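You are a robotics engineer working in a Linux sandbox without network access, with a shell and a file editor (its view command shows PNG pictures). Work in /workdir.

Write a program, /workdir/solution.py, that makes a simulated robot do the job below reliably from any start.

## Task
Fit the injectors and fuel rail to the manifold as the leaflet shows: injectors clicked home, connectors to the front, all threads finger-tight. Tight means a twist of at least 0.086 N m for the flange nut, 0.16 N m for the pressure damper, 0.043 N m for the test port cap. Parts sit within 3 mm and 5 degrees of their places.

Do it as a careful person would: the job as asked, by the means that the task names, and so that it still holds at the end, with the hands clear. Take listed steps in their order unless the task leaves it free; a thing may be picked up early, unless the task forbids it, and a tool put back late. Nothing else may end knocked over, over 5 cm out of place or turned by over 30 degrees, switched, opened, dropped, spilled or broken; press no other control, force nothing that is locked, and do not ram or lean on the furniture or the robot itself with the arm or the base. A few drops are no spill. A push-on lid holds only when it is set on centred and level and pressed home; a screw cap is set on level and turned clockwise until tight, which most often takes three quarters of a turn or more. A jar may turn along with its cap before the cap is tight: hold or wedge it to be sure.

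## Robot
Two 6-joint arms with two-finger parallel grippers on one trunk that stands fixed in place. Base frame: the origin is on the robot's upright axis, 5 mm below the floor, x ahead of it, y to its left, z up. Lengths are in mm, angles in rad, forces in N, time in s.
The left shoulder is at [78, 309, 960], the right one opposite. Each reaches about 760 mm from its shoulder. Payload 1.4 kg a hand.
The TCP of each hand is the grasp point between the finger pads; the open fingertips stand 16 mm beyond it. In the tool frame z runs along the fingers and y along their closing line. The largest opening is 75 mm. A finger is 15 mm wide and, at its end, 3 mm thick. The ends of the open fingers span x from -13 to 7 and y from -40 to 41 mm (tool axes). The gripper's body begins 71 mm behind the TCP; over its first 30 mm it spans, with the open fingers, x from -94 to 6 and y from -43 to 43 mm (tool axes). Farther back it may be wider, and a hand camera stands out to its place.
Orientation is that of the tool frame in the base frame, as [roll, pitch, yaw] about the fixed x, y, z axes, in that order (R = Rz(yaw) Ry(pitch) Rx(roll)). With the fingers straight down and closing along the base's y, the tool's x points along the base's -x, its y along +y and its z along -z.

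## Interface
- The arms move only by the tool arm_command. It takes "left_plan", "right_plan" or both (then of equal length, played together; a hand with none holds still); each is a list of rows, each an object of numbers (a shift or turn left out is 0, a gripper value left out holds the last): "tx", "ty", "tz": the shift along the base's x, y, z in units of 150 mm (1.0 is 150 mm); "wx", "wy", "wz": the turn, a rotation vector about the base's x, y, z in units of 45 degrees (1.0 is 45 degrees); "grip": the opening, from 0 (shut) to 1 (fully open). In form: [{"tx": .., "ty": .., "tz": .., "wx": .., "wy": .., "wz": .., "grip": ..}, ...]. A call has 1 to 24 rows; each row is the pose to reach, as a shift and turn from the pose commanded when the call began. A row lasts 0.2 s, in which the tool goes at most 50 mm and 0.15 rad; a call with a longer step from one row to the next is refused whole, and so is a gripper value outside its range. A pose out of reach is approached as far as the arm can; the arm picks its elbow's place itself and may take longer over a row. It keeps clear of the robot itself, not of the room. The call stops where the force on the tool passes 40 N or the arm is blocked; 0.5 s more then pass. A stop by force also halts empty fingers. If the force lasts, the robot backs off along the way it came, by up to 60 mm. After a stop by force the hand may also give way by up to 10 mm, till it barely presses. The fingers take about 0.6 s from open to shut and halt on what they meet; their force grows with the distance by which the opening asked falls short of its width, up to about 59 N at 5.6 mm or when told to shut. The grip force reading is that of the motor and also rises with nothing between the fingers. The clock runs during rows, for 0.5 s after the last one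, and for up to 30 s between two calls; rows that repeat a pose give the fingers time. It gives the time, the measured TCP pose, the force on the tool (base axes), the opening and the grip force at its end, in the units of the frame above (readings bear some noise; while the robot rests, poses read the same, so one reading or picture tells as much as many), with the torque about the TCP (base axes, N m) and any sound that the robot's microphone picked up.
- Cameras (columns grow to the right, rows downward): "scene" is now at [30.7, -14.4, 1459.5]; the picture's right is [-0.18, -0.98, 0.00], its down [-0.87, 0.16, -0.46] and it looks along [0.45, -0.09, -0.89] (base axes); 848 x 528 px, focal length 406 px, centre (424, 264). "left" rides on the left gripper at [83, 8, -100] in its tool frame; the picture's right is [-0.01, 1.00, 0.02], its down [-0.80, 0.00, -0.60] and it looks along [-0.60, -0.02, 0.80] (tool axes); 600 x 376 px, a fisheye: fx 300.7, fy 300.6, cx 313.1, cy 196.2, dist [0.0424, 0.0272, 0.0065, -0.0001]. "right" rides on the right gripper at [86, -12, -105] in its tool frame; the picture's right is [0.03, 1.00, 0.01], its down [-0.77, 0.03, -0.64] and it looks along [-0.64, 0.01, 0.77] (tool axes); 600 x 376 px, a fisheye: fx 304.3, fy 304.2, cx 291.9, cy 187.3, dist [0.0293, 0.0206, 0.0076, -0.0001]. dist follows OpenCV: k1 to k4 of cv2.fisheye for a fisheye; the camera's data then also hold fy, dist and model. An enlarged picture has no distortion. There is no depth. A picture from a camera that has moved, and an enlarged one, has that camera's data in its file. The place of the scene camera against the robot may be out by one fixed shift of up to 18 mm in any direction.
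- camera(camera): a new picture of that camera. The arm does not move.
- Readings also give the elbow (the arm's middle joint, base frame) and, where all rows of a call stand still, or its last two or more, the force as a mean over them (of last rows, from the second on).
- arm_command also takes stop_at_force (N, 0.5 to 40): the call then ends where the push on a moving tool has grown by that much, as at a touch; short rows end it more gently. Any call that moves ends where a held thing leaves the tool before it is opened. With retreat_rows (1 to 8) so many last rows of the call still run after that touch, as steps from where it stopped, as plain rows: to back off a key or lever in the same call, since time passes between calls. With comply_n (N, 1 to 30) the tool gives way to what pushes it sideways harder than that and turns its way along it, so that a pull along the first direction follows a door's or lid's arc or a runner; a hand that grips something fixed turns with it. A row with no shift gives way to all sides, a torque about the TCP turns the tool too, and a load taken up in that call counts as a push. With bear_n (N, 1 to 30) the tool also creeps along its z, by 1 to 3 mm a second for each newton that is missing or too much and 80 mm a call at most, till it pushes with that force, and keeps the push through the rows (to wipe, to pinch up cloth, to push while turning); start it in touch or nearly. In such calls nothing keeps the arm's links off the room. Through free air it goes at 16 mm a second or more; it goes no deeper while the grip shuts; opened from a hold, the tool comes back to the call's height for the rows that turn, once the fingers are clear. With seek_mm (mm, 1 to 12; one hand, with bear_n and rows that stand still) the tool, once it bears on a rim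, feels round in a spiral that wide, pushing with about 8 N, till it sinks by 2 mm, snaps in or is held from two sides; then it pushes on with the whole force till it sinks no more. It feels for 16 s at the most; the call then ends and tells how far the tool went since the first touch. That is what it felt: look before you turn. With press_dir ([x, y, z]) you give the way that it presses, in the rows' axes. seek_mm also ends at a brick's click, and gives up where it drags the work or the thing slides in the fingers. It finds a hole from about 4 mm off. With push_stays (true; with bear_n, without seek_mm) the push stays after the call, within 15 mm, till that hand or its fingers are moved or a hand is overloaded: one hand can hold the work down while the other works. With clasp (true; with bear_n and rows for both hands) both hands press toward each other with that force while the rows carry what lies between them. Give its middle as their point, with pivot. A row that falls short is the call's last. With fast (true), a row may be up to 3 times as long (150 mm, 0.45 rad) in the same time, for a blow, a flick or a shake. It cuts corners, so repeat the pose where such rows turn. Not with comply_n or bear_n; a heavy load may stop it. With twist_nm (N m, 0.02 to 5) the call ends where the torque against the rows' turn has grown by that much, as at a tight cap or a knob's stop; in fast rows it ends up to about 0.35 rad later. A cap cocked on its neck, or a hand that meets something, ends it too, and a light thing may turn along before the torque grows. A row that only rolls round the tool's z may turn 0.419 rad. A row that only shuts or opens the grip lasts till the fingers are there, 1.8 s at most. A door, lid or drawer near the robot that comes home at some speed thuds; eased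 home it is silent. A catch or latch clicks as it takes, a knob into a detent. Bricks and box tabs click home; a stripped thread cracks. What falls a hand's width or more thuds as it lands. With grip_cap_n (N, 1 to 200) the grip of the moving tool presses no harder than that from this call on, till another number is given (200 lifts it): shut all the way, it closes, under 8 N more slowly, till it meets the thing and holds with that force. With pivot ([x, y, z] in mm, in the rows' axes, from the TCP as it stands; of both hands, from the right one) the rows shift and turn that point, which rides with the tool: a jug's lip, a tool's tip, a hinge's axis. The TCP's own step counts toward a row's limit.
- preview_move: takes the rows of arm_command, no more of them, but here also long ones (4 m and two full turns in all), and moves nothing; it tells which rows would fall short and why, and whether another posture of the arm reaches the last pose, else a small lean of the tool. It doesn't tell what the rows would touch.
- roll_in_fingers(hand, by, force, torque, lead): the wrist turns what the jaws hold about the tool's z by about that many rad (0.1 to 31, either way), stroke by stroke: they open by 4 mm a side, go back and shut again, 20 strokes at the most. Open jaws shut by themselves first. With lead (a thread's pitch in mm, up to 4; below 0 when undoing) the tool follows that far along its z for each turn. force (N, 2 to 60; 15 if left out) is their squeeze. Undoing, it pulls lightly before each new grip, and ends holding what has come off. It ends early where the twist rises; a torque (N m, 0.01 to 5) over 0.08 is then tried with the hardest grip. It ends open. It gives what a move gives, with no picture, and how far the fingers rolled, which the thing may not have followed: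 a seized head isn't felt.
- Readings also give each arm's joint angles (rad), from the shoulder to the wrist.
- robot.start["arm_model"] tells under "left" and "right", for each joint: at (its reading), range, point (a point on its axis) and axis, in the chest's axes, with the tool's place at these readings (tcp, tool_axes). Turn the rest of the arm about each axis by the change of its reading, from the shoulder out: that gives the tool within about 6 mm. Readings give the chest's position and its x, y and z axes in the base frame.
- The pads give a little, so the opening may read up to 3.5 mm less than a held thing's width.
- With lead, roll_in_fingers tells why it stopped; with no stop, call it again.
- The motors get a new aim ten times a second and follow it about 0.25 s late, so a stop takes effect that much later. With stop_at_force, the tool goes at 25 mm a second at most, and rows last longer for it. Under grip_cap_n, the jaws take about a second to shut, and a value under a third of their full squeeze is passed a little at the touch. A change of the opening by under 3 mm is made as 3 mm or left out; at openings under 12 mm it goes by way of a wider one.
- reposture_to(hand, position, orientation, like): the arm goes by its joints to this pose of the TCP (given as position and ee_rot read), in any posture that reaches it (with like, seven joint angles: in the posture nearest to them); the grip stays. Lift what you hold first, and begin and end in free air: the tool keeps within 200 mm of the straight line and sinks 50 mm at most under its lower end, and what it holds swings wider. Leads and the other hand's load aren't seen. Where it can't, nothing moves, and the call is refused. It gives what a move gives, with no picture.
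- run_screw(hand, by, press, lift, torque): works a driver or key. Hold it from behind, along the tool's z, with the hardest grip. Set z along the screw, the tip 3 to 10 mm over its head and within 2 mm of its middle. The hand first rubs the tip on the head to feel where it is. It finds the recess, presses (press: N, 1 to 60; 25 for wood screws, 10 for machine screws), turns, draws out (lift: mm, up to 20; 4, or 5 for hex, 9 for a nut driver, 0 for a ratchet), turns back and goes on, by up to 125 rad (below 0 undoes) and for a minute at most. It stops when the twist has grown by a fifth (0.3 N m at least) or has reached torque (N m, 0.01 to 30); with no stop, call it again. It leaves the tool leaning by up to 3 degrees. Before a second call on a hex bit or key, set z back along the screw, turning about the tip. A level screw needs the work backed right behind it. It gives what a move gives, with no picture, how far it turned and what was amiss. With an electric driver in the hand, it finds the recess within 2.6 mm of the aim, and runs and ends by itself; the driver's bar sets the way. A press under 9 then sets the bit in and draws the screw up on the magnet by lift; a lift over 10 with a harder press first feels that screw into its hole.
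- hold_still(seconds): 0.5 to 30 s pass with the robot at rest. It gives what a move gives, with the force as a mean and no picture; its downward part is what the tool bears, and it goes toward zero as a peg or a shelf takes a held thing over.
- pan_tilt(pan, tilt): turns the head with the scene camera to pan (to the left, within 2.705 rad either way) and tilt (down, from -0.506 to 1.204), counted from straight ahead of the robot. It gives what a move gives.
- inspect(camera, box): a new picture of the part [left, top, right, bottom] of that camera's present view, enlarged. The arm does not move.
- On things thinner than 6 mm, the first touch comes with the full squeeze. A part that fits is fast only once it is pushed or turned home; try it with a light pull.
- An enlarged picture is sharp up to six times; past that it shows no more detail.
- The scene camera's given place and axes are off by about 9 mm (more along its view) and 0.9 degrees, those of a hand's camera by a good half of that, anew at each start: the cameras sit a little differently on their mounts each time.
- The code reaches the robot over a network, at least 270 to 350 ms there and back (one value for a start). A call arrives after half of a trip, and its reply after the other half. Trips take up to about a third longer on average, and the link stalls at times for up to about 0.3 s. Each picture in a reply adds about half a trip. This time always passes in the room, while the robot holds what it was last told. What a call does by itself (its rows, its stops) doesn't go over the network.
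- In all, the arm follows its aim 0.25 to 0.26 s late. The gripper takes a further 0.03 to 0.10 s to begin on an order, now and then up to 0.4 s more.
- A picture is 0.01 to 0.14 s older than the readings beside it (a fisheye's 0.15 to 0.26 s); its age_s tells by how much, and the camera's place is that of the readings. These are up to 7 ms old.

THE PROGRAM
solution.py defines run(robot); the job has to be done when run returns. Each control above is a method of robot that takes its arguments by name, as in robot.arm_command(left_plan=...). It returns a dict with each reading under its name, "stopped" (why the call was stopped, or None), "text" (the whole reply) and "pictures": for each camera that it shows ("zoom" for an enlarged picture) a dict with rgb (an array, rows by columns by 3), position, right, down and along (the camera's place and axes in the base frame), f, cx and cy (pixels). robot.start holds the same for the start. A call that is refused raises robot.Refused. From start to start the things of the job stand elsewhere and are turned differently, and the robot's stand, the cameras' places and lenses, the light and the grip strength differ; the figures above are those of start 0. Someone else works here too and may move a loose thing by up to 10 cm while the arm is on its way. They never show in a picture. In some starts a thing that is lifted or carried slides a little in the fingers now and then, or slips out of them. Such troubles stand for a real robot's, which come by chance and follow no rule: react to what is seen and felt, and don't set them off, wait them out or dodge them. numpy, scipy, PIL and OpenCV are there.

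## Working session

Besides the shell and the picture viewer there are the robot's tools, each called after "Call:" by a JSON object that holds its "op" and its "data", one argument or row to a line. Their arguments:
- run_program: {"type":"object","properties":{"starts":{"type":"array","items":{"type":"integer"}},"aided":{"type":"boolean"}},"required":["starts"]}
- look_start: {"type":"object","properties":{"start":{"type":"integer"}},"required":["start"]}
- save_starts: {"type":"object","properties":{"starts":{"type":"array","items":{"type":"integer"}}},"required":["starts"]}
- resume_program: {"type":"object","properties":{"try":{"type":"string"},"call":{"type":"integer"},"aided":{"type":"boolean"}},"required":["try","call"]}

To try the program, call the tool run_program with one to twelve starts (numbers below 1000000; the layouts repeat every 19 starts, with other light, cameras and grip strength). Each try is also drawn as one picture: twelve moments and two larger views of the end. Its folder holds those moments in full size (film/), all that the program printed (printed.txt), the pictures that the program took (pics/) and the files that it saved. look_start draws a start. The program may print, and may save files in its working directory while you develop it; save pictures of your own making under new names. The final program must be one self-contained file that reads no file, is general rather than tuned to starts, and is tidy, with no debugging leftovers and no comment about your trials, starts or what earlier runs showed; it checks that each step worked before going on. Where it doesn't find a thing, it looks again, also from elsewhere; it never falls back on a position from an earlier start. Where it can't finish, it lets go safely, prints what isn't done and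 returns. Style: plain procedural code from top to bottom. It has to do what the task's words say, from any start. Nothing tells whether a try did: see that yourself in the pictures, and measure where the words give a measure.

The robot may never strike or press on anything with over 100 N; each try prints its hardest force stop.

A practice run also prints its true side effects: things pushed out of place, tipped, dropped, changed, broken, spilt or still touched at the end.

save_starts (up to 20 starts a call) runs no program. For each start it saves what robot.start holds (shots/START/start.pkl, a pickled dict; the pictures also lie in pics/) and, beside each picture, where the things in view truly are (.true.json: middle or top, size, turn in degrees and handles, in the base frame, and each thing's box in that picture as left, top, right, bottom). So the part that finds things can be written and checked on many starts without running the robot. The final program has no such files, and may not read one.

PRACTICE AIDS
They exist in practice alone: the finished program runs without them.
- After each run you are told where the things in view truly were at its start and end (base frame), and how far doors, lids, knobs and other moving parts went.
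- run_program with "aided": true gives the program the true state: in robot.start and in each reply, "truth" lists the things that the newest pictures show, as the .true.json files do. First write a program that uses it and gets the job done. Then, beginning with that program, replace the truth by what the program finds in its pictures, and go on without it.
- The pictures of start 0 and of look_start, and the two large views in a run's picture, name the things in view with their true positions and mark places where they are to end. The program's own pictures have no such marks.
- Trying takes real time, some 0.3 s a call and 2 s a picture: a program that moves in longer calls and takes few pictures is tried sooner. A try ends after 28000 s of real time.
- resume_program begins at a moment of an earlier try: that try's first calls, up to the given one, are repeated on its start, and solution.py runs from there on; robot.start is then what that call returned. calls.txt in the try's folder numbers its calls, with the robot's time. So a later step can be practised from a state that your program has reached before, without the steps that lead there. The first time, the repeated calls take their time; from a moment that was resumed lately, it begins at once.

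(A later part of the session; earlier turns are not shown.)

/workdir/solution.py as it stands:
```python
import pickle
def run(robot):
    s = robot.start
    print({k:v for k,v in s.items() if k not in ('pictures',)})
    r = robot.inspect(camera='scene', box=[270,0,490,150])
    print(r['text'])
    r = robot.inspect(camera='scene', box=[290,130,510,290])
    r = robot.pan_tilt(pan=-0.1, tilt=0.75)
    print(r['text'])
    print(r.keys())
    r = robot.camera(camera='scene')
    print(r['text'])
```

View /workdir/pics/m0.png

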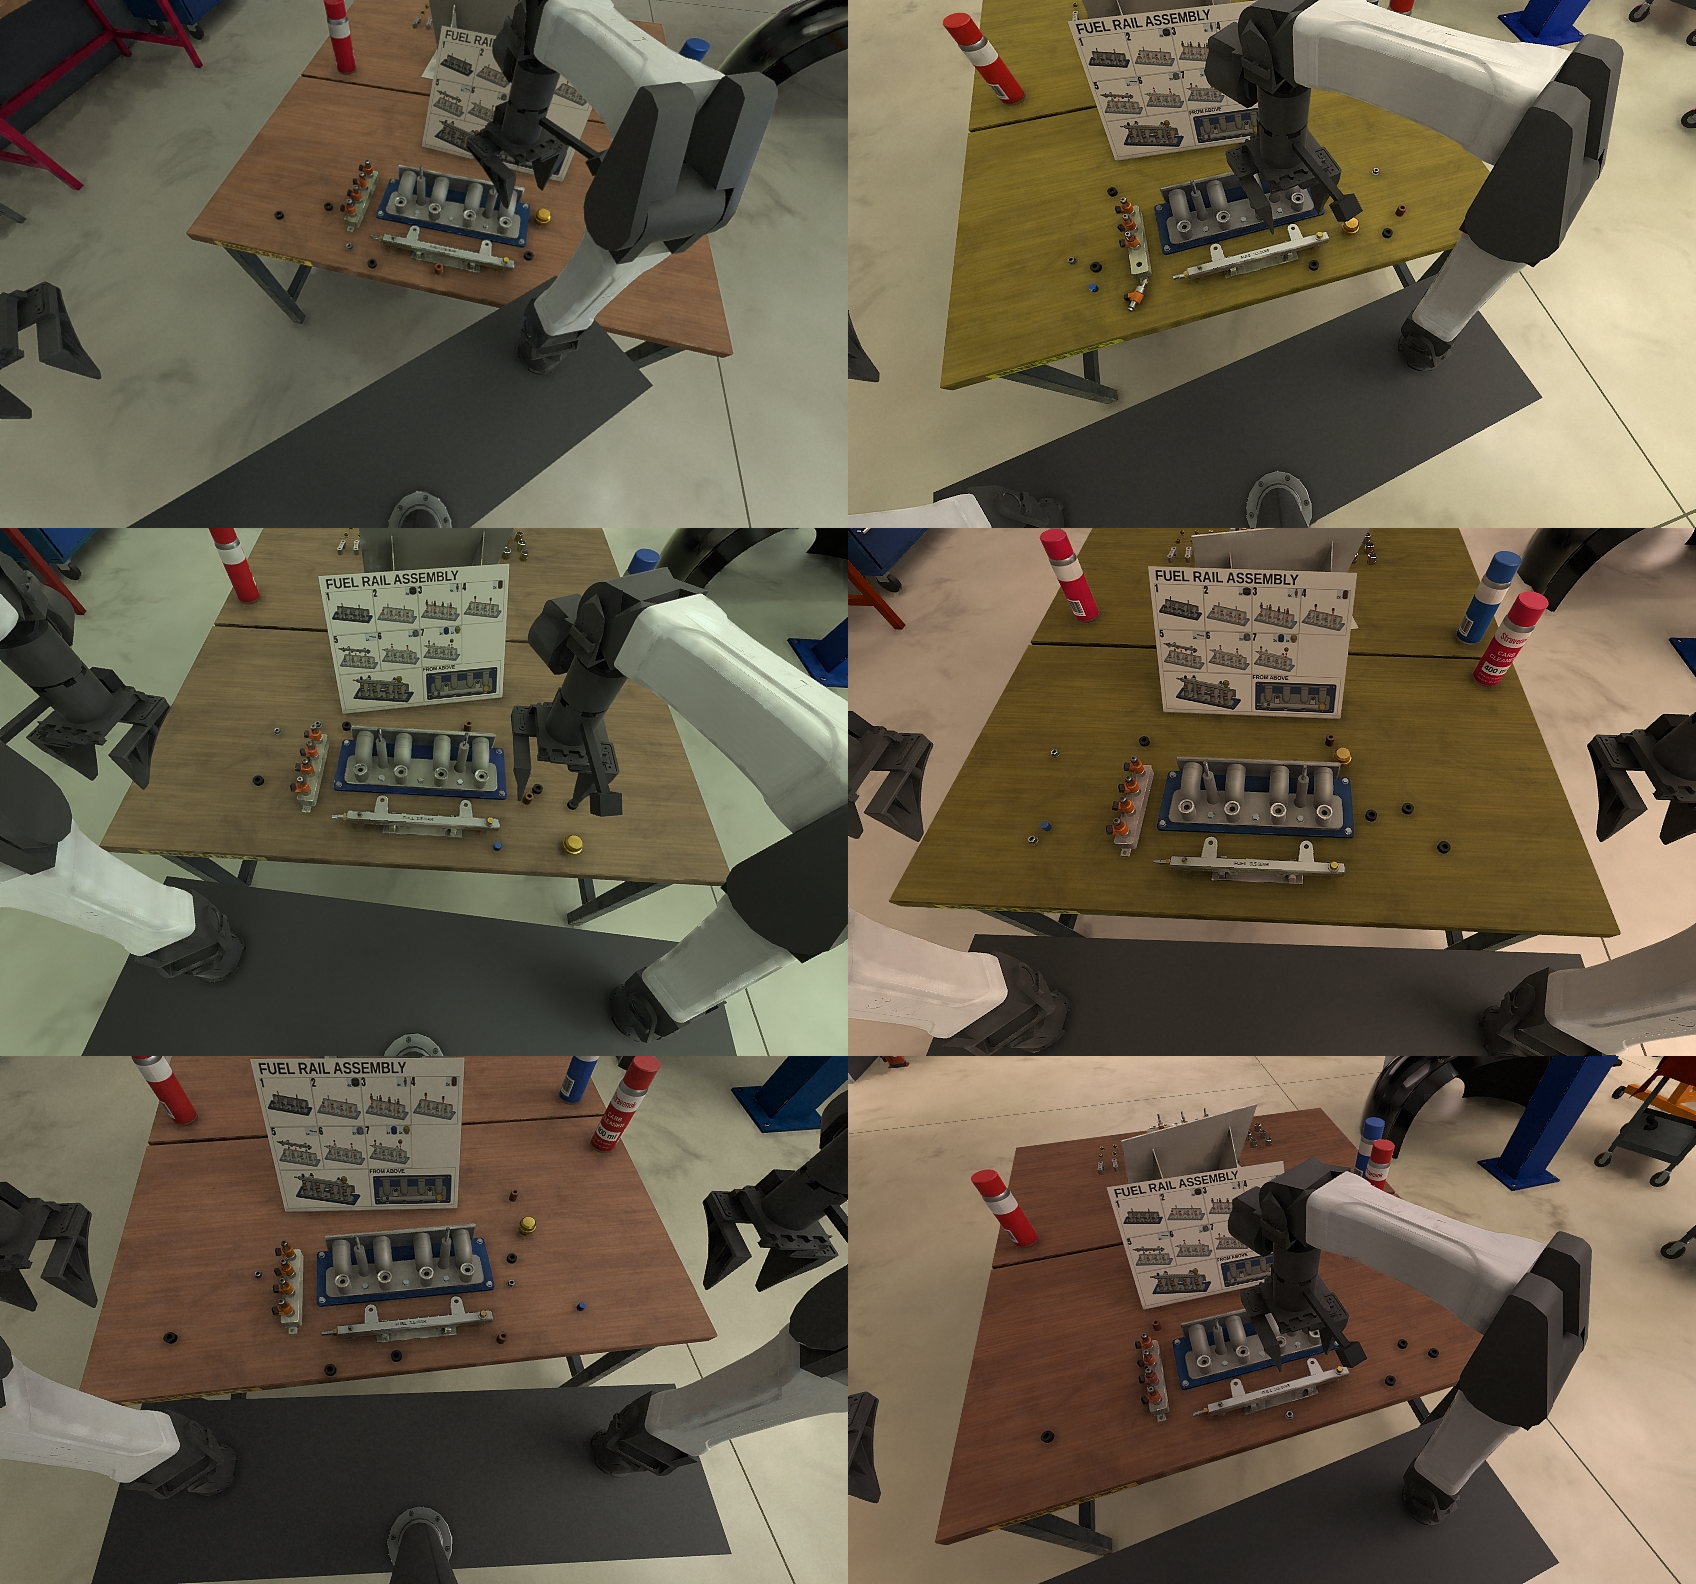

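View /workdir/pics/m1.png

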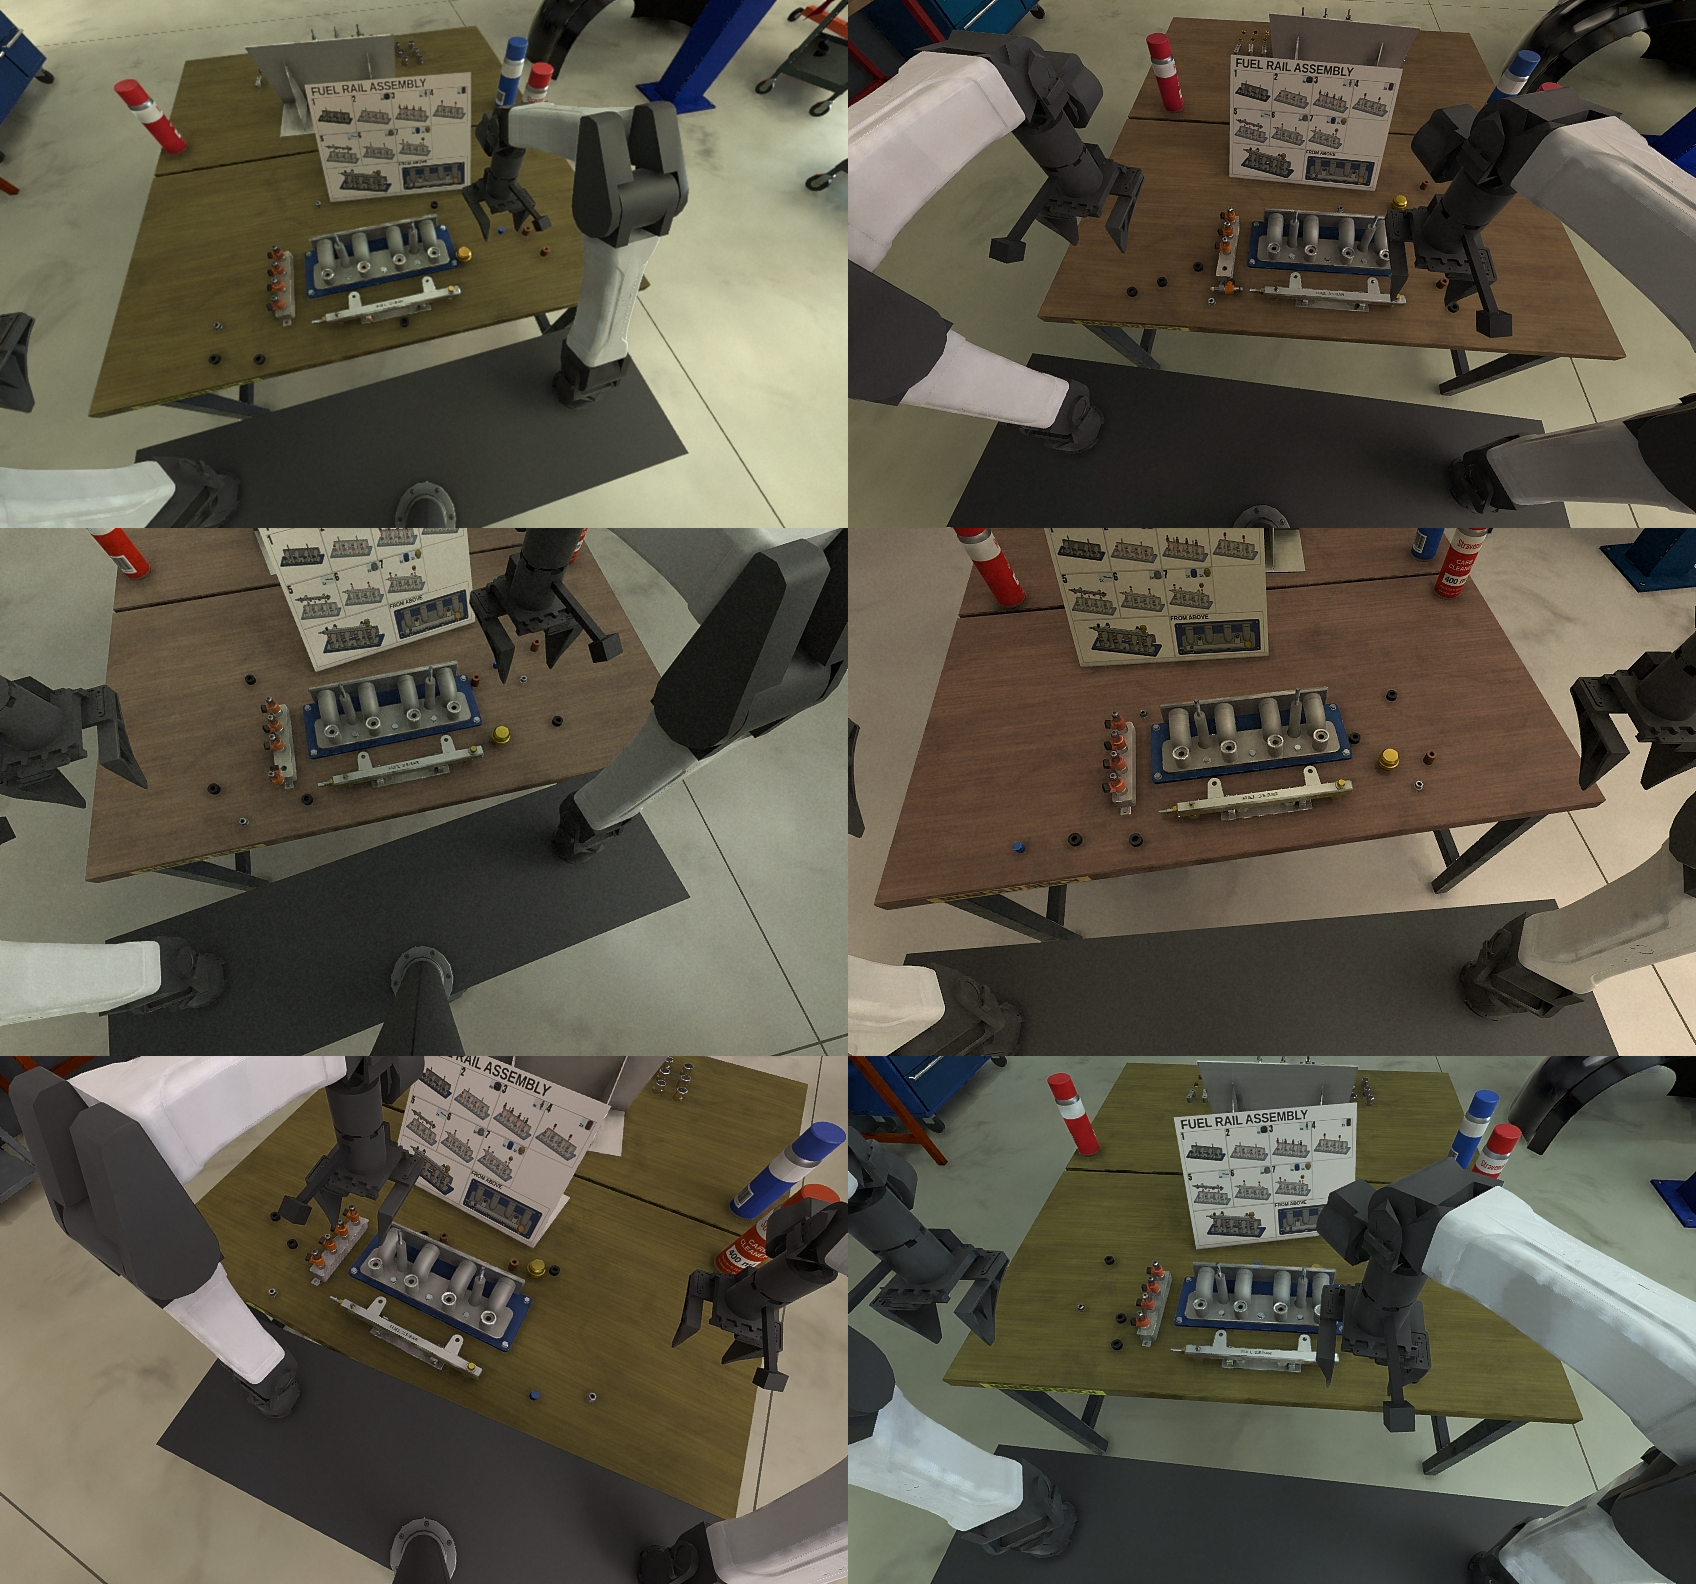

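View /workdir/pics/m2.png

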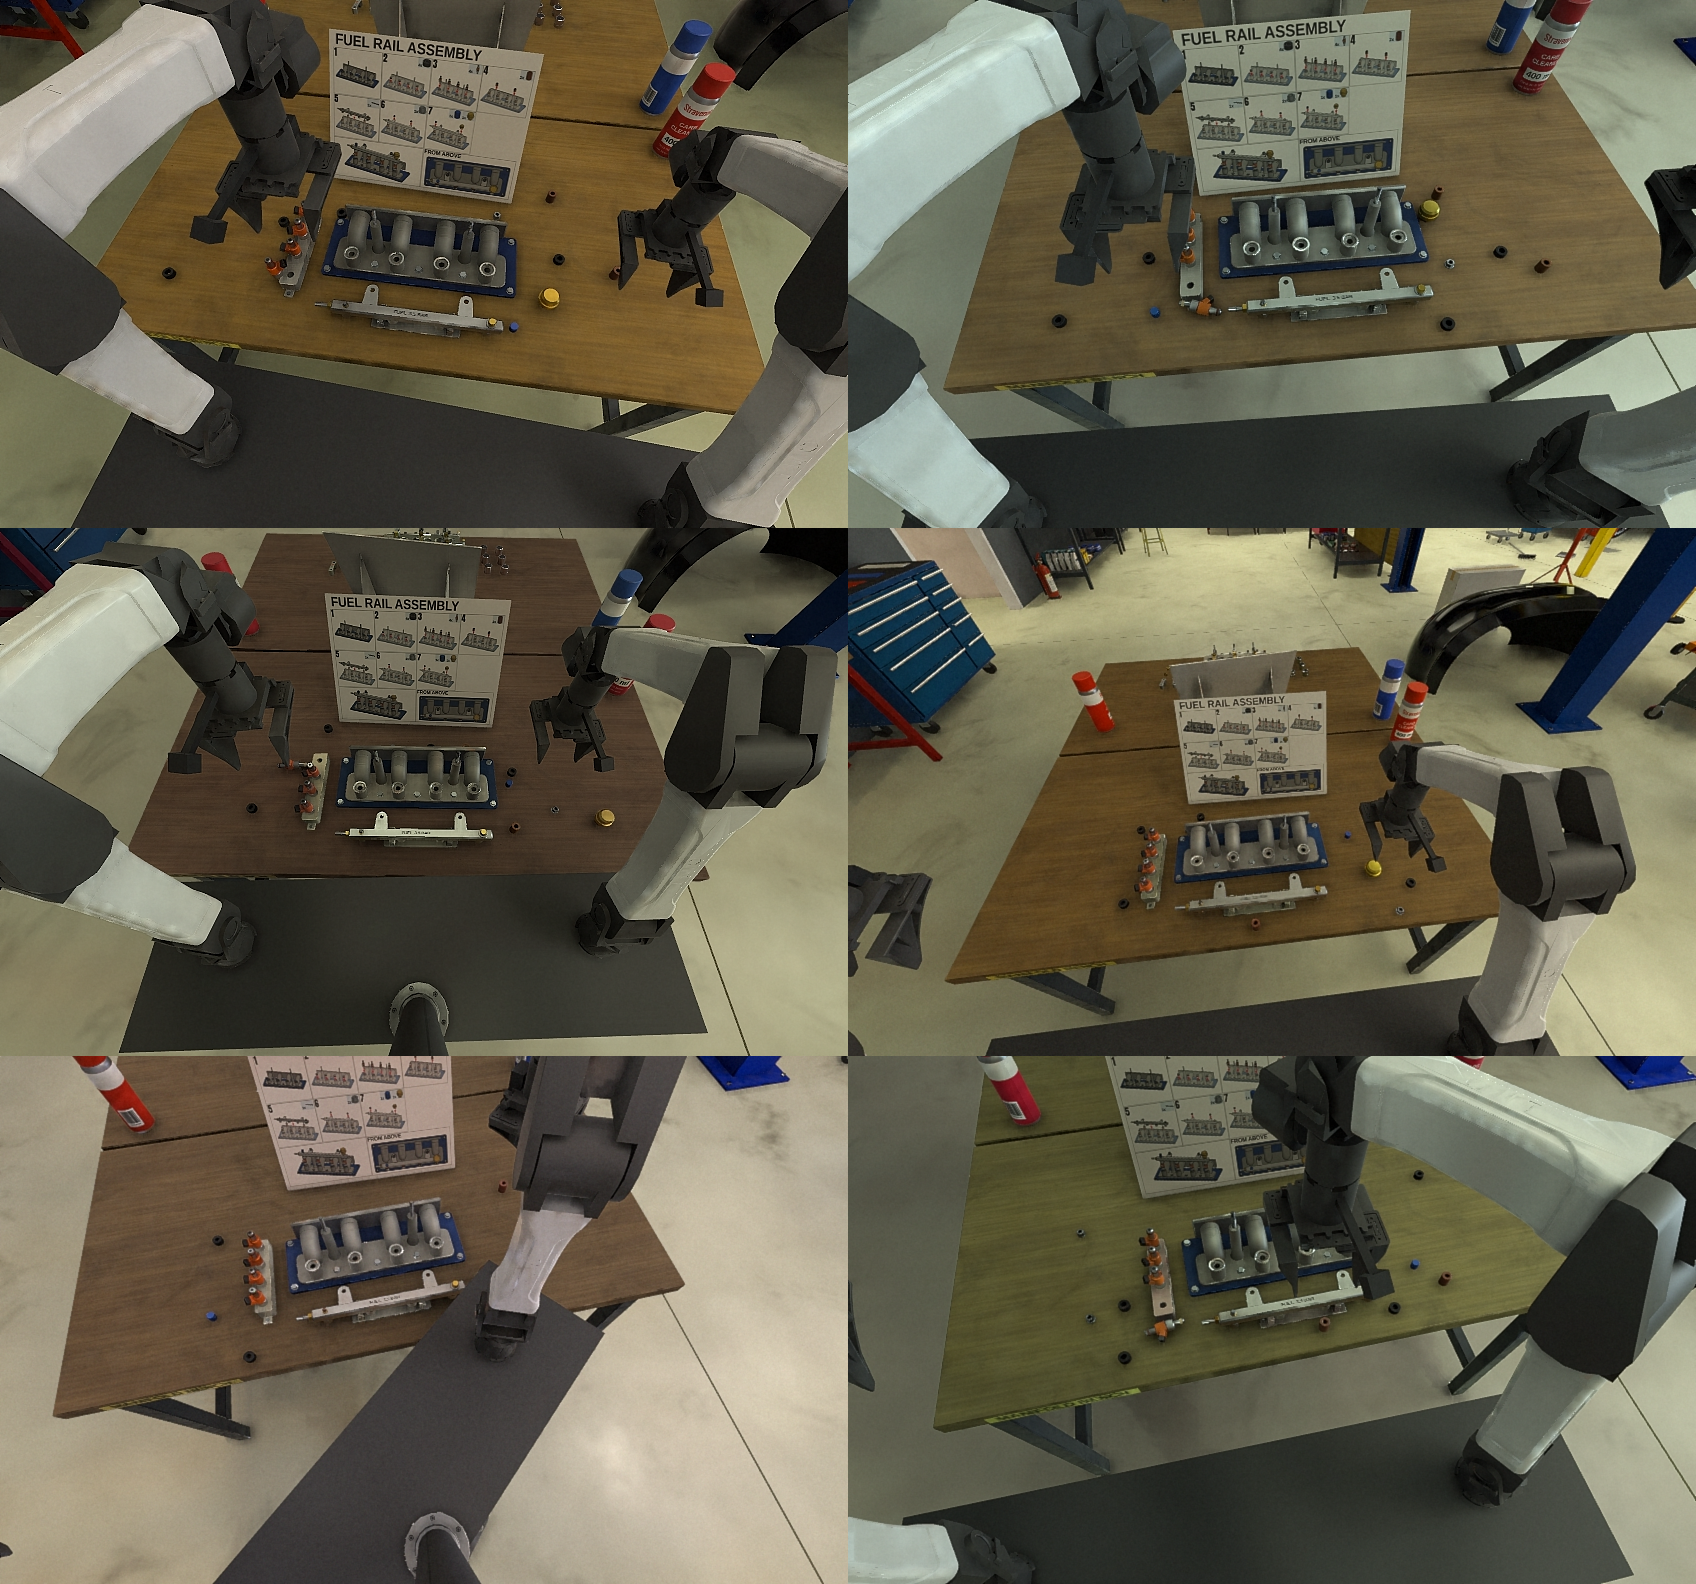

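```bash
cd /workdir; python3 -c "
import json, numpy as np
for s in range(19):
    seen={}
    for c in ('scene','left','right'):
        d=json.load(open(f'shots/{s}/pics/000_{c}.true.json'))
        for t in d['things']:
            seen[(t['name'],tuple(t['centre']))]=t
    r=[t for t in seen.values() if t['name']=='fuel rail'][0]
    a=np.radians(r['yaw']+90); R=np.array([[np.cos(a),-np.sin(a)],[np.sin(a),np.cos(a)]])
    out=f'{s}: rail {r[\"centre\"]} yaw {r[\"yaw\"]+90:.0f} | '
    for k in sorted(seen):
        t=seen[k]
        if t['name']=='fuel rail': continue
        p=R.T@(np.array(t['centre'][:2])-r['centre'][:2])
        nm={'flange nut':'N','injector seal':'S','orange injector':'I','pressure damper':'D','rail spacer':'P','test port cap':'C'}.get(t['name'],t['name'])
        out+=f'{nm}({p[0]:.0f},{p[1]:.0f}'+(f',y{(t[\"yaw\"]-r[\"yaw\"]-90+180)%360-180:.0f}' if nm=='I' else '')+(f',TILT{t[\"tilt\"]}' if t['tilt'] else '')+') '
    print(out.replace('.0',''))
"; python3 -c "
import numpy,scipy,cv2,PIL;print(numpy.__version__,scipy.__version__,cv2.__version__,PIL.__version__)"; python3 -m pip list 2>/dev/null; which gcc g++ cc
```

```text
0: rail [432, -40, 774] yaw 4 | N(78,338) N(110,-257) S(-70,205) S(-69,-383) S(15,412) S(95,-314) I(34,247,y-160) I(82,247,y-172) I(125,246,y-154) I(174,246,y-168) D(219,-400) P(141,-356) C(163,372) 
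1: rail [386, -313, 767] yaw -44 | N(-45,224) S(32,-210) S(-79,153) S(60,319) S(3,433) I(34,247,y-160) I(82,248,y-172) I(125,246,y-154) I(173,247,y-168) D(147,-232) P(31,-326) P(-59,-5) 
2: rail [398, -132, 760] yaw -7 | N(143,-368) N(99,387) S(-66,-126) S(-37,-318) S(65,336) S(267,283) I(-24,261,y-125,TILT90) I(79,249,y-172) I(123,248,y-154) I(171,249,y-168) D(-2,-236) P(9,-372) P(123,-223) C(16,344) 
3: rail [378, 51, 762] yaw 4 | N(211,352) N(239,258) S(68,360) S(52,-346) S(87,-271) S(238,187) I(33,247,y-160) I(80,248,y-172) I(125,247,y-154) I(172,248,y-168) D(-51,-324) P(57,-245) P(253,-114) C(-58,-172) 
4: rail [331, 50, 771] yaw -1 | N(22,424) N(229,450) S(45,-370) S(108,-236) S(127,-312) S(272,260) I(32,248,y-160) I(80,248,y-172) I(123,248,y-154) I(171,249,y-168) D(238,-181) P(292,-158) C(51,407) 
5: rail [341, 11, 770] yaw 4 | N(70,-238) N(148,319) S(-90,162) S(-74,29) S(13,483) S(135,-253) I(32,247,y-160) I(79,248,y-172) I(123,248,y-154) I(171,249,y-168) D(210,-303) P(-59,-189) P(314,-296) C(-4,-377) 
6: rail [378, -165, 766] yaw -4 | N(-69,-21) N(347,-352) S(-59,-266) S(-22,-401) S(22,-342) S(29,464) I(31,248,y-160) I(79,248,y-172) I(122,248,y-154) I(170,249,y-168) D(229,-91) P(141,-217) P(245,221) C(270,-74) 
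7: rail [360, -16, 771] yaw -2 | N(34,396) S(-58,-30) S(-68,299) S(-46,395) S(273,-188) leaflet(432,-112) I(33,247,y-160) I(81,248,y-172) I(124,246,y-154) I(172,247,y-168) D(79,-215) P(45,-429) P(119,-408) C(138,-342) 
8: rail [405, -87, 769] yaw 3 | N(-43,260) N(257,-46) S(-34,446) S(-3,384) S(-15,-295) S(44,307) I(-4,231,y4,TILT90) I(80,248,y-172) I(123,248,y-154) I(171,248,y-168) D(279,-203) P(43,-278) P(361,-289) 
9: rail [345, -88, 764] yaw -7 | N(-55,336) N(154,-327) S(28,-365) S(-36,204) S(29,393) S(294,304) I(14,248,y90,TILT7) I(80,249,y-172) I(124,248,y-154) I(171,249,y-168) D(13,-225) P(170,-213) P(238,-383) C(207,-276) 
10: rail [419, -32, 768] yaw 4 | N(-22,-308) N(228,205) S(-56,220) S(-39,325) S(102,-215) S(200,-322) I(33,247,y-160) I(80,248,y-172) I(125,248,y-154) I(172,249,y-168) D(33,-261) P(31,-346) C(-41,418) 
11: rail [288, 184, 772] yaw -5 | carb cleaner can(490,-558) N(-61,305) N(49,-377) S(64,346) S(111,433) S(232,87) S(286,-217) I(36,247,y-160) I(83,247,y-172) I(127,246,y-154) I(174,246,y-168) D(261,-179) P(251,-130) P(241,40) C(-2,-279) 
12: rail [429, 67, 763] yaw 2 | N(88,412) N(68,-370) S(-39,-332) S(-4,300) S(65,311) S(235,390) I(33,247,y-160) I(80,248,y-172) I(124,248,y-154) I(172,248,y-168) D(217,-128) P(11,-251) P(116,-349) 
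13: rail [342, 86, 777] yaw 3 | N(159,353) N(253,-158) S(18,486) S(172,298) S(156,-289) S(212,180) I(39,256,y25,TILT4) I(83,247,y-172) I(126,246,y-154) I(174,246,y-168) D(54,-261) P(134,-400) P(317,-277) C(-7,-198) 
14: rail [386, -108, 762] yaw 1 | N(48,-235) N(85,477) S(-69,-196) S(-5,469) S(63,-335) S(111,321) I(4,221,y-68,TILT97) I(80,248,y-172) I(123,247,y-154) I(171,248,y-168) D(159,-220) P(24,-396) P(210,-255) C(-5,303) 
15: rail [295, 5, 767] yaw -2 | carb cleaner can(459,-585) N(57,-337) S(49,387) S(160,-245) S(288,240) leaflet(405,1) I(32,248,y-160) I(80,249,y-172) I(123,248,y-154) I(167,311,y3,TILT90) D(29,-440) P(6,-231) C(125,-232) 
16: rail [399, 13, 776] yaw 0 | N(-73,-336) S(-10,-387) S(16,303) S(229,297) S(257,132) I(32,248,y-160) I(80,249,y-172) I(123,248,y-154) I(171,249,y-168) D(30,-302) P(-70,-4) P(214,-409) C(143,-271) 
17: rail [310, -279, 772] yaw -39 | N(25,-318) N(226,153) S(59,-374) S(272,-396) S(-68,277) S(231,339) I(34,247,y-160) I(81,247,y-172) I(126,247,y-154) I(173,248,y-168) D(4,-229) P(238,-341) P(222,-136) C(37,350) 
18: rail [441, -137, 759] yaw 1 | N(50,379) N(263,393) S(-46,321) S(-54,-189) S(63,315) S(269,-367) I(-11,241,y-180,TILT92) I(81,248,y-172) I(125,247,y-154) I(173,248,y-168) D(239,-37) P(-63,-47) P(-16,-307) C(32,-264) 
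2.3.5 1.16.1 4.12.0 12.3.0which: no gcc in (/usr/local/sbin:/usr/local/bin:/usr/sbin:/usr/bin:/sbin:/bin)
which: no g++ in (/usr/local/sbin:/usr/local/bin:/usr/sbin:/usr/bin:/sbin:/bin)
which: no cc in (/usr/local/sbin:/usr/local/bin:/usr/sbin:/usr/bin:/sbin:/bin)
```

```bash
cd /workdir
python3 -c "
import pickle,pprint
d=pickle.load(open('shots/0/start.pkl','rb'))
print(d.keys())
pprint.pprint(d['arm_model'],width=200,compact=True)
for k,p in d['pictures'].items(): print(k,{a:(b if a!='rgb' else b.shape) for a,b in p.items()})
import numpy as np
from scipy.spatial.transform import Rotation as Rot
for s in range(19):
  d=pickle.load(open(f'shots/{s}/start.pkl','rb'))
  o=f'{s} '
  for h in ('left','right'):
    R=Rot.from_euler('xyz',d[h+'_ee_rot']).as_matrix(); p=d['pictures'][h]
    o+=str(np.round(R.T@(np.array(p['position'])-d[h+'_position'])))+str(np.round(R.T@np.array(p['along']),2))+str(round(p['f']))+' '
  p=d['pictures']['scene']
  print(o,p['position'],p['f'],p['cx'],p['cy'],p.get('dist'),d['chest position'],d['head pan, tilt'],d['left_position'],d['right_position'])
"
```

```text
dict_keys(['stopped', 'text', 'time', 'left_position', 'left_ee_rot', 'left_ft_force', 'left_ft_torque', 'left_gripper_width', 'left_grip_force', 'left_joint angles', 'left_elbow', 'right_position', 'right_ee_rot', 'right_ft_force', 'right_ft_torque', 'right_gripper_width', 'right_grip_force', 'right_joint angles', 'right_elbow', 'chest position', 'chest axes', 'head pan, tilt', 'pictures', 'arm_model'])
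{'left': {'at': [-0.45326, 0.10123, 0.0, 1.54339, 1.49208, 1.57725, -0.44925],
          'axis': [[0.0, 0.0, -1.0], [-0.4379, 0.899, 0.0], [0.0, 0.0, 0.0], [-0.4379, 0.899, 0.0], [-0.4379, 0.899, 0.0], [0.899, 0.4379, 0.005], [-0.0017, -0.0079, 1.0]],
          'point': [[60.0, 300.0, -40.9], [78.0, 308.7, 0.0], [78.0, 308.7, 0.0], [102.0, 320.4, 262.6], [325.6, 429.3, 304.4], [361.5, 446.8, 230.6], [326.0, 429.8, 195.1]],
          'range': [[-2.58309, 3.01942], [-1.53589, 2.05949], [0.0, 0.0], [0.03491, 3.05433], [-1.53589, 1.53589], [0.03491, 3.10669], [-2.05949, 2.05949]],
          'slides': [False, False, False, False, False, False, False],
          'tcp': [282.2, 430.7, 64.1],
          'tool_axes': [[-1.0, -0.004, -0.0017], [-0.004, 1.0, 0.0079], [0.0017, 0.0079, -1.0]]},
 'right': {'at': [-0.70983, 0.0747, 0.0, 1.55753, 1.50046, 1.579, -0.70825],
           'axis': [[0.0, 0.0, 1.0], [0.6517, 0.7585, 0.0], [0.0, 0.0, 0.0], [0.6517, 0.7585, 0.0], [0.6517, 0.7585, 0.0], [-0.7584, 0.6517, -0.0091], [0.0015, -0.0122, -0.9999]],
           'point': [[60.0, -300.0, -40.9], [75.2, -313.0, 0.0], [75.2, -313.0, 0.0], [90.1, -325.8, 263.3], [278.4, -487.6, 308.1], [308.8, -513.8, 234.5], [278.9, -488.5, 198.8]],
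           'range': [[-2.58309, 3.01942], [-1.53589, 2.05949], [0.0, 0.0], [0.03491, 3.05433], [-1.53589, 1.53589], [0.03491, 3.10669], [-2.05949, 2.05949]],
           'slides': [False, False, False, False, False, False, False],
           'tcp': [235.1, -490.0, 67.8],
           'tool_axes': [[-1.0, 0.0016, -0.0015], [0.0016, 0.9999, -0.0122], [0.0015, -0.0122, -0.9999]]}}
scene {'position': array([  30.7,  -14.4, 1459.5]), 'right': array([-0.1843, -0.9829,  0.    ]), 'down': array([-0.8713,  0.1633, -0.4628]), 'along': array([ 0.4549, -0.0853, -0.8865]), 'f': 405.6, 'cx': 424.0, 'cy': 264.0, 'age_s': 0.086, 'rgb': (528, 848, 3)}
right {'position': array([ 148.4, -499.6, 1132.4]), 'right': array([-0.0331,  0.9992, -0.0218]), 'down': array([0.7684, 0.0394, 0.6388]), 'along': array([ 0.6391,  0.0044, -0.7691]), 'f': 304.3, 'cx': 291.9, 'cy': 187.3, 'fy': 304.2, 'dist': array([ 0.0293,  0.0206,  0.0076, -0.0001]), 'model': 'fisheye', 'age_s': 0.22, 'rgb': (376, 600, 3)}
left {'position': array([ 197.8,  437.3, 1124.9]), 'right': array([ 0.0051,  0.9999, -0.0102]), 'down': array([0.8019, 0.002 , 0.5975]), 'along': array([ 0.5975, -0.0112, -0.8019]), 'f': 300.7, 'cx': 313.1, 'cy': 196.2, 'fy': 300.6, 'dist': array([ 0.0424,  0.0272,  0.0065, -0.0001]), 'model': 'fisheye', 'age_s': 0.192, 'rgb': (376, 600, 3)}
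0 [  84.    8. -101.][-0.6  -0.02  0.8 ]301 [  86.  -11. -105.][-0.64  0.02  0.77]304  [  30.7  -14.4 1459.5] 405.6 424.0 264.0 None [-0.1, 0.0, 959.9] [-0.185, 1.089] [282.4, 430.7, 1024.0] [235.0, -490.1, 1027.8]
1 [  85.    8. -101.][-0.54 -0.12  0.84]275 [  77.   -5. -101.][-0.65  0.03  0.76]302  [  24.9  -42.8 1463.5] 337.4 424.0 264.0 None [0.0, -0.0, 960.0] [-0.543, 1.04] [308.3, 298.6, 1019.9] [272.7, -392.2, 1020.6]
2 [  89.   12. -106.][-0.56 -0.11  0.82]310 [  80.  -11. -104.][-0.6   0.12  0.79]308  [  23.2  -30.4 1457.5] 357.5 424.0 264.0 None [-0.1, 0.0, 959.8] [-0.414, 1.117] [287.0, 420.6, 1013.0] [287.1, -169.8, 1013.9]
3 [  81.    3. -103.][-0.56 -0.04  0.83]324 [  79.  -13. -100.][-0.62  0.13  0.78]319  [  35.     9.5 1462.5] 365.9 424.0 264.0 None [0.0, 0.1, 960.0] [0.117, 1.052] [255.0, 465.6, 1015.4] [305.6, -135.8, 1016.1]
4 [  85.    6. -106.][-0.55 -0.07  0.83]298 [  85.  -12. -101.][-0.55  0.12  0.83]311  [  37.9    2.6 1464.7] 396.6 424.0 264.0 None [0.1, 0.1, 960.0] [0.031, 1.026] [245.7, 479.1, 1024.6] [273.6, -443.5, 1021.8]
5 [  83.    2. -106.][-0.61 -0.08  0.79]312 [  79.   -5. -100.][-0.65  0.07  0.76]309  [  24.9   -3.3 1454.1] 361.5 424.0 264.0 None [0.1, 0.0, 960.0] [-0.045, 1.162] [260.1, 459.6, 1022.6] [260.1, -460.9, 1022.2]
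6 [  81.   14. -103.][-0.61 -0.02  0.79]315 [  90.   -2. -105.][-0.54  0.11  0.84]298  [  41.9  -32.1 1474.7] 365.7 424.0 264.0 None [-0.2, -0.0, 960.0] [-0.351, 0.913] [292.7, 411.1, 1017.1] [284.1, -176.6, 1019.7]
7 [  84.    8. -101.][-0.63 -0.05  0.77]312 [  76.   -7. -100.][-0.58  0.01  0.81]290  [  34.   -21.3 1463.6] 316.8 424.0 264.0 None [-0.1, -0.1, 959.9] [-0.26, 1.038] [226.8, 497.7, 1023.8] [399.3, -300.5, 884.3]
8 [  80.   10. -101.][-0.61 -0.11  0.78]292 [  80.  -10. -100.][-0.55 -0.    0.84]290  [  38.7    9.9 1465.9] 331.1 424.0 264.0 None [-0.1, -0.0, 960.0] [0.117, 1.012] [305.5, 300.2, 1022.7] [277.4, -185.5, 1022.8]
9 [  85.    7. -105.][-0.57 -0.1   0.81]318 [  87.   -2. -102.][-0.67  0.03  0.74]306  [  17.1  -22.9 1451.5] 359.8 424.0 264.0 None [0.2, 0.0, 959.9] [-0.347, 1.201] [307.5, 300.2, 1017.5] [302.4, -288.4, 1017.5]
10 [  85.    5. -106.][-0.62 -0.12  0.77]313 [  76.   -9. -100.][-0.66  0.09  0.74]310  [  34.2   -5.2 1461.4] 428.6 424.0 264.0 None [0.0, -0.3, 959.7] [-0.065, 1.066] [262.4, 455.8, 1019.7] [257.0, -463.7, 1021.2]
11 [  83.    2. -103.][-0.55  0.01  0.84]316 [  81.   -4. -104.][-0.67  0.04  0.74]293  [  23.1   29.7 1457.2] 365.3 424.0 264.0 None [-0.0, 0.1, 960.2] [0.405, 1.121] [301.9, 254.8, 1025.7] [399.0, -300.3, 884.2]
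12 [  81.    4. -106.][-0.6  -0.05  0.8 ]321 [  84.   -6. -100.][-0.63  0.04  0.78]323  [  41.     8.5 1468. ] 380.7 424.0 264.0 None [-0.2, -0.0, 959.9] [0.098, 0.988] [264.5, 455.4, 1015.0] [253.6, -100.8, 1017.1]
13 [  82.    9. -102.][-0.61 -0.04  0.79]315 [  83.   -6. -105.][-0.58  0.07  0.81]294  [  36.8   15.8 1464.9] 407.7 424.0 264.0 None [-0.1, -0.1, 960.0] [0.188, 1.023] [309.1, 244.4, 1030.3] [400.3, -300.1, 884.3]
14 [  86.   10. -107.][-0.56 -0.11  0.82]294 [  87.  -12. -104.][-0.63  0.06  0.78]299  [  37.    -5.5 1463.9] 434.9 424.0 264.0 None [0.0, 0.0, 959.9] [-0.066, 1.035] [307.1, 131.3, 1015.5] [249.2, -477.1, 1014.1]
15 [  78.   10. -101.][-0.54 -0.02  0.84]318 [  82.   -2. -105.][-0.67  0.04  0.75]328  [  31.8   -1.9 1459.3] 321.8 424.0 264.0 None [-0.0, -0.0, 960.1] [-0.024, 1.093] [312.5, 240.8, 1020.8] [397.5, -300.5, 884.6]
16 [  84.   13. -105.][-0.57 -0.1   0.81]292 [  84.  -13. -103.][-0.61  0.1   0.79]327  [  52.9  -11.  1482.1] 321.9 424.0 264.0 None [0.0, 0.1, 960.2] [-0.112, 0.836] [235.8, 487.8, 1028.9] [397.3, -300.1, 884.7]
17 [  79.   13. -102.][-0.65 -0.    0.76]298 [  76.  -11. -101.][-0.67  0.04  0.74]321  [ 1.000e-01 -5.580e+01  1.455e+03] 373.6 424.0 264.0 None [-0.1, 0.0, 960.0] [-0.881, 1.148] [307.7, 299.1, 1025.6] [157.0, -548.1, 1025.2]
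18 [  80.   10. -106.][-0.62 -0.09  0.78]321 [  79.   -7. -101.][-0.64  0.08  0.76]302  [  32.2  -14.9 1460.7] 438.1 424.0 264.0 None [0.0, -0.0, 960.0] [-0.188, 1.073] [277.5, 437.2, 1010.0] [304.2, -137.0, 1012.3]
```

```bash
mkdir -p /workdir/dev; cd /workdir; cat > dev/base.py <<'EOF'
import numpy as np, cv2, pickle, time
from scipy.spatial.transform import Rotation as Rot

def rz(a): return Rot.from_rotvec([0,0,a]).as_matrix()
def ry(a): return Rot.from_rotvec([0,a,0]).as_matrix()
def rx(a): return Rot.from_rotvec([a,0,0]).as_matrix()
DOWN=np.diag([-1.,1.,-1.])
SIDE={'left':1,'right':-1}
def fk(hand,q):
    """q: 6 joint angles (q1,q2,q4,q5,q6,q7)"""
    s=SIDE[hand]
    R=rz(-s*q[0]); p=np.array([60,300*s,960.])+R@[20,0,0]
    R=R@ry(q[1]); p=p+R@[0,0,264]
    R=R@ry(q[2]); p=p+R@[-60,0,245]
    R=R@ry(q[3]); p=p+R@[0,0,73.6]
    R=R@rx(s*(np.pi/2-q[4]))
    R=R@rz(-s*q[5])
    return p+R@[44,0,166.7],R
EOF
python3 -c "
exec(open('dev/base.py').read())
np.set_printoptions(precision=3,suppress=True)
for s in (0,1,3,7,12,14,17):
  d=pickle.load(open(f'shots/{s}/start.pkl','rb'))
  for h in SIDE:
    m=d['arm_model'][h]; q=np.delete(m['at'],2)
    p,R=fk(h,q)
    print(s,h,q,p-m['tcp']-[0,0,960],np.degrees(Rot.from_matrix(R@np.array(m['tool_axes'])).as_rotvec()), p-d[h+'_position'])
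"
```

```text
0 left [-0.453  0.101  1.543  1.492  1.577 -0.449] [-0.009 -0.023 -0.05 ] [0.002 0.006 0.002] [-0.209 -0.023  0.05 ]
0 right [-0.71   0.075  1.558  1.5    1.579 -0.708] [ 0.014 -0.002 -0.039] [ 0.01   0.005 -0.001] [ 0.114  0.098 -0.039]
1 left [ 0.002  0.083  1.579  1.475  1.565 -0.003] [0.005 0.007 0.023] [-0.006  0.    -0.   ] [0.205 0.107 0.023]
1 right [-0.344  0.012  1.652  1.477  1.573 -0.345] [-0.03   0.003 -0.016] [-0.005  0.003  0.004] [ 0.07  -0.097 -0.016]
3 left [-0.6    0.07   1.612  1.451  1.579 -0.6  ] [-0.04   0.02   0.012] [ 0.     0.001 -0.005] [ 0.06  -0.28   0.012]
3 right [0.514 0.239 1.413 1.485 1.567 0.512] [-0.024  0.049 -0.019] [0.001 0.007 0.003] [-0.224 -0.051 -0.019]
7 left [-0.75   0.071  1.578  1.488  1.577 -0.748] [-0.019 -0.004  0.006] [ 0.006 -0.004  0.007] [-0.119 -0.104 -0.094]
7 right [ 0.001  0.473  1.62   1.045  1.575 -0.002] [ 0.06  -0.017  0.024] [-0.004 -0.005  0.01 ] [ 0.16  -0.017  0.024]
12 left [-0.554  0.082  1.601  1.452  1.579 -0.553] [-0.038  0.045  0.029] [ 0.003 -0.002  0.001] [ 0.062  0.045 -0.071]
12 right [0.696 0.153 1.514 1.474 1.567 0.693] [-0.039  0.049  0.006] [0.    0.008 0.001] [-0.039  0.049  0.006]
14 left [0.524 0.256 1.394 1.489 1.567 0.522] [ 0.033  0.025 -0.029] [-0.006 -0.004  0.004] [ 0.033 -0.075  0.171]
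14 right [-0.646  0.081  1.605  1.45   1.578 -0.643] [-0.035  0.028  0.04 ] [-0.005 -0.    -0.002] [-0.035  0.028  0.14 ]
17 left [ 0.001  0.087  1.553  1.501  1.566 -0.003] [ 0.046 -0.022  0.015] [ 0.002 -0.002 -0.006] [-0.054 -0.022  0.015]
17 right [-1.052  0.061  1.582  1.496  1.574 -1.049] [ 0.042  0.02  -0.057] [ 0.007 -0.002 -0.004] [0.042 0.12  0.143]
```

Call:
{"op": "save_starts", "data": {
  "starts": [19,21,27,28,32,33,34,40,47,1002]
}}

```text
shots/19: start.pkl, pics/000_scene.true.json, pics/000_right.true.json, pics/000_left.true.json
shots/21: start.pkl, pics/000_scene.true.json, pics/000_right.true.json, pics/000_left.true.json
shots/27: start.pkl, pics/000_scene.true.json, pics/000_right.true.json, pics/000_left.true.json
shots/28: start.pkl, pics/000_scene.true.json, pics/000_right.true.json, pics/000_left.true.json
shots/32: start.pkl, pics/000_scene.true.json, pics/000_right.true.json, pics/000_left.true.json
shots/33: start.pkl, pics/000_scene.true.json, pics/000_right.true.json, pics/000_left.true.json
shots/34: start.pkl, pics/000_scene.true.json, pics/000_right.true.json, pics/000_left.true.json
shots/40: start.pkl, pics/000_scene.true.json, pics/000_right.true.json, pics/000_left.true.json
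shots/47: start.pkl, pics/000_scene.true.json, pics/000_right.true.json, pics/000_left.true.json
shots/1002: start.pkl, pics/000_scene.true.json, pics/000_right.true.json, pics/000_left.true.json
```

```bash
cd /workdir; cat >> dev/base.py <<'EOF'
LIM=np.array([[-2.58309, 3.01942], [-1.53589, 2.05949], [0.03491, 3.05433], [-1.53589, 1.53589], [0.03491, 3.10669], [-2.05949, 2.05949]])
def ik(hand,p,R):
    s=SIDE[hand]
    w=np.asarray(p,float)-R@[44,0,166.7]-[60,300*s,960]
    h=np.arctan2(w[1],w[0])
    M=rz(-h)@R
    al=np.arcsin(-M[1,2]); phi=np.arctan2(M[0,2],M[2,2])%(2*np.pi); ga=np.arctan2(M[1,0],M[1,1])
    r=np.hypot(w[0],w[1])-20-73.6*np.sin(phi); z=w[2]-73.6*np.cos(phi)
    L2=np.hypot(60,245); d=np.hypot(r,z)
    c=(d*d-264**2-L2**2)/(2*264*L2)
    if abs(c)>1: return None
    e=np.arccos(c)
    q2=np.arctan2(r,z)-np.arctan2(L2*np.sin(e),264+L2*c)
    q4=e+np.arctan2(60,245)
    q=np.array([-s*h,q2,q4,phi-q2-q4,np.pi/2-s*al,-s*ga])
    return q if np.all(q>LIM[:,0]) and np.all(q<LIM[:,1]) else None
def ori(yaw,tilt=0): return rz(np.radians(yaw))@ry(-np.radians(tilt))@DOWN
def pose(r,hand): return np.array(r[hand+'_position'],float),Rot.from_euler('xyz',r[hand+'_ee_rot']).as_matrix()
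def joints(r,hand): return np.delete(np.array(r[hand+'_joint angles'],float),2)
def rows(dp,dw,n,**k):
    return [dict(tx=dp[0]*i/n/150,ty=dp[1]*i/n/150,tz=dp[2]*i/n/150,wx=dw[0]*i/n/(np.pi/4),wy=dw[1]*i/n/(np.pi/4),wz=dw[2]*i/n/(np.pi/4),**k) for i in range(1,n+1)]
class G: pass
G.log=[]
def call(name,**k):
    r=getattr(G.robot,name)(**k)
    G.log.append((name,k,{a:b for a,b in r.items() if a!='pictures'},{c:{a:b for a,b in p.items() if a!='rgb'} for c,p in r.get('pictures',{}).items()}))
    if 'left_position' in r: G.r=r
    return r
def step(hand,dp,dw=(0,0,0),n=None,hold=0,grip=None,**k):
    dp=np.array(dp,float); dw=np.array(dw,float)
    n=n or int(max(1,np.ceil(np.linalg.norm(dp)/40),np.ceil(np.linalg.norm(dw)/0.13)))
    pl=rows(dp,dw,n,**({} if grip is None else {'grip':grip})); pl+=[pl[-1]]*hold
    return call('arm_command',**{hand+'_plan':pl},**k)
def err(hand,p,R):
    p0,R0=pose(G.r,hand)
    return np.array(p)-p0,Rot.from_matrix(R@R0.T).as_rotvec()
def goto(hand,p,R,it=1,verbose=True):
    for i in range(it):
        dp,dw=err(hand,p,R)
        r=step(hand,dp,dw)
        dp,dw=err(hand,p,R)
        if verbose: print(hand,i,'err',np.round(dp,1),np.round(np.degrees(dw),2),'F',r[hand+'_ft_force'],r['stopped'],r['time'])
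def dump(): pickle.dump(G.log,open('log.pkl','wb'))
def project(c,P):
    P=np.atleast_2d(P)-c['position']; x,y,z=P@c['right'],P@c['down'],P@c['along']
    if c.get('model')=='fisheye':
        r=np.hypot(x,y)+1e-9; t=np.arctan2(r,z); k=c['dist']; td=t*(1+k[0]*t**2+k[1]*t**4+k[2]*t**6+k[3]*t**8)
        return np.c_[c['cx']+c['f']*td*x/r,c['cy']+c['fy']*td*y/r]
    return np.c_[c['cx']+c['f']*x/z,c['cy']+c.get('fy',c['f'])*y/z]
EOF
cat > dev/e1.py <<'EOF'
def run(robot):
    G.robot=robot; G.r=robot.start
    c=robot.start['pictures']['scene']
    for P,w in [((449,209,787),70),((560,215,787),70),((486,303,751),40),((569,342,753),40),((678,-424,764),40),((597,-385,758),40),((348,160,751),40),((425,90,790),120),((440,-170,790),120),((530,40,800),140),((540,-130,800),140)]:
        u,v=project(c,np.array(P,float))[0]
        r=call('inspect',camera='scene',box=[int(u-w/2),int(v-w*.31),int(u+w/2),int(v+w*.31)])
        print(r['text'],{k:v for k,v in r['pictures']['zoom'].items() if k!='rgb'},r['pictures']['zoom']['rgb'].shape)
    t=time.time()
    goto('right',[420,-130,930],ori(20,0),it=4)
    print(G.r['text'],G.r['pictures'].keys(),time.time()-t)
    r=call('camera',camera='right'); print(r.keys())
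    r=call('inspect',camera='right',box=[150,94,450,282])
    print(r['text'],{k:v for k,v in r['pictures']['zoom'].items() if k!='rgb'},r['pictures']['zoom']['rgb'].shape)
    r=call('inspect',camera='right',box=[200,50,400,300])
    print(r['text'],{k:v for k,v in r['pictures']['zoom'].items() if k!='rgb'},r['pictures']['zoom']['rgb'].shape)
    step('right',[0,0,0],grip=0,hold=3)
    r=call('camera',camera='right')
    r=call('inspect',camera='right',box=[220,130,370,230])
    dump()
EOF
cat dev/base.py dev/e1.py > solution.py
python3 -c "
exec(open('dev/base.py').read())
for h in SIDE:
  for i in range(5):
    q=np.array([0,.5,1.5,1,1.5,0])+np.random.randn(6)*.3
    r=ik(h,*fk(h,q)); print(None if r is None else np.abs(r-q).max())
print(ik('right',[420,-130,930],ori(20,0)))
"
```

```text
6.661338147750939e-16
2.0816681711721685e-16
6.661338147750939e-16
2.220446049250313e-16
9.992007221626409e-16
5.551115123125783e-16
1.3322676295501878e-15
3.885780586188048e-16
9.992007221626409e-16
2.220446049250313e-16
[0.43202165 0.69887206 1.07962064 1.36309995 1.57079633 0.0829558 ]
```

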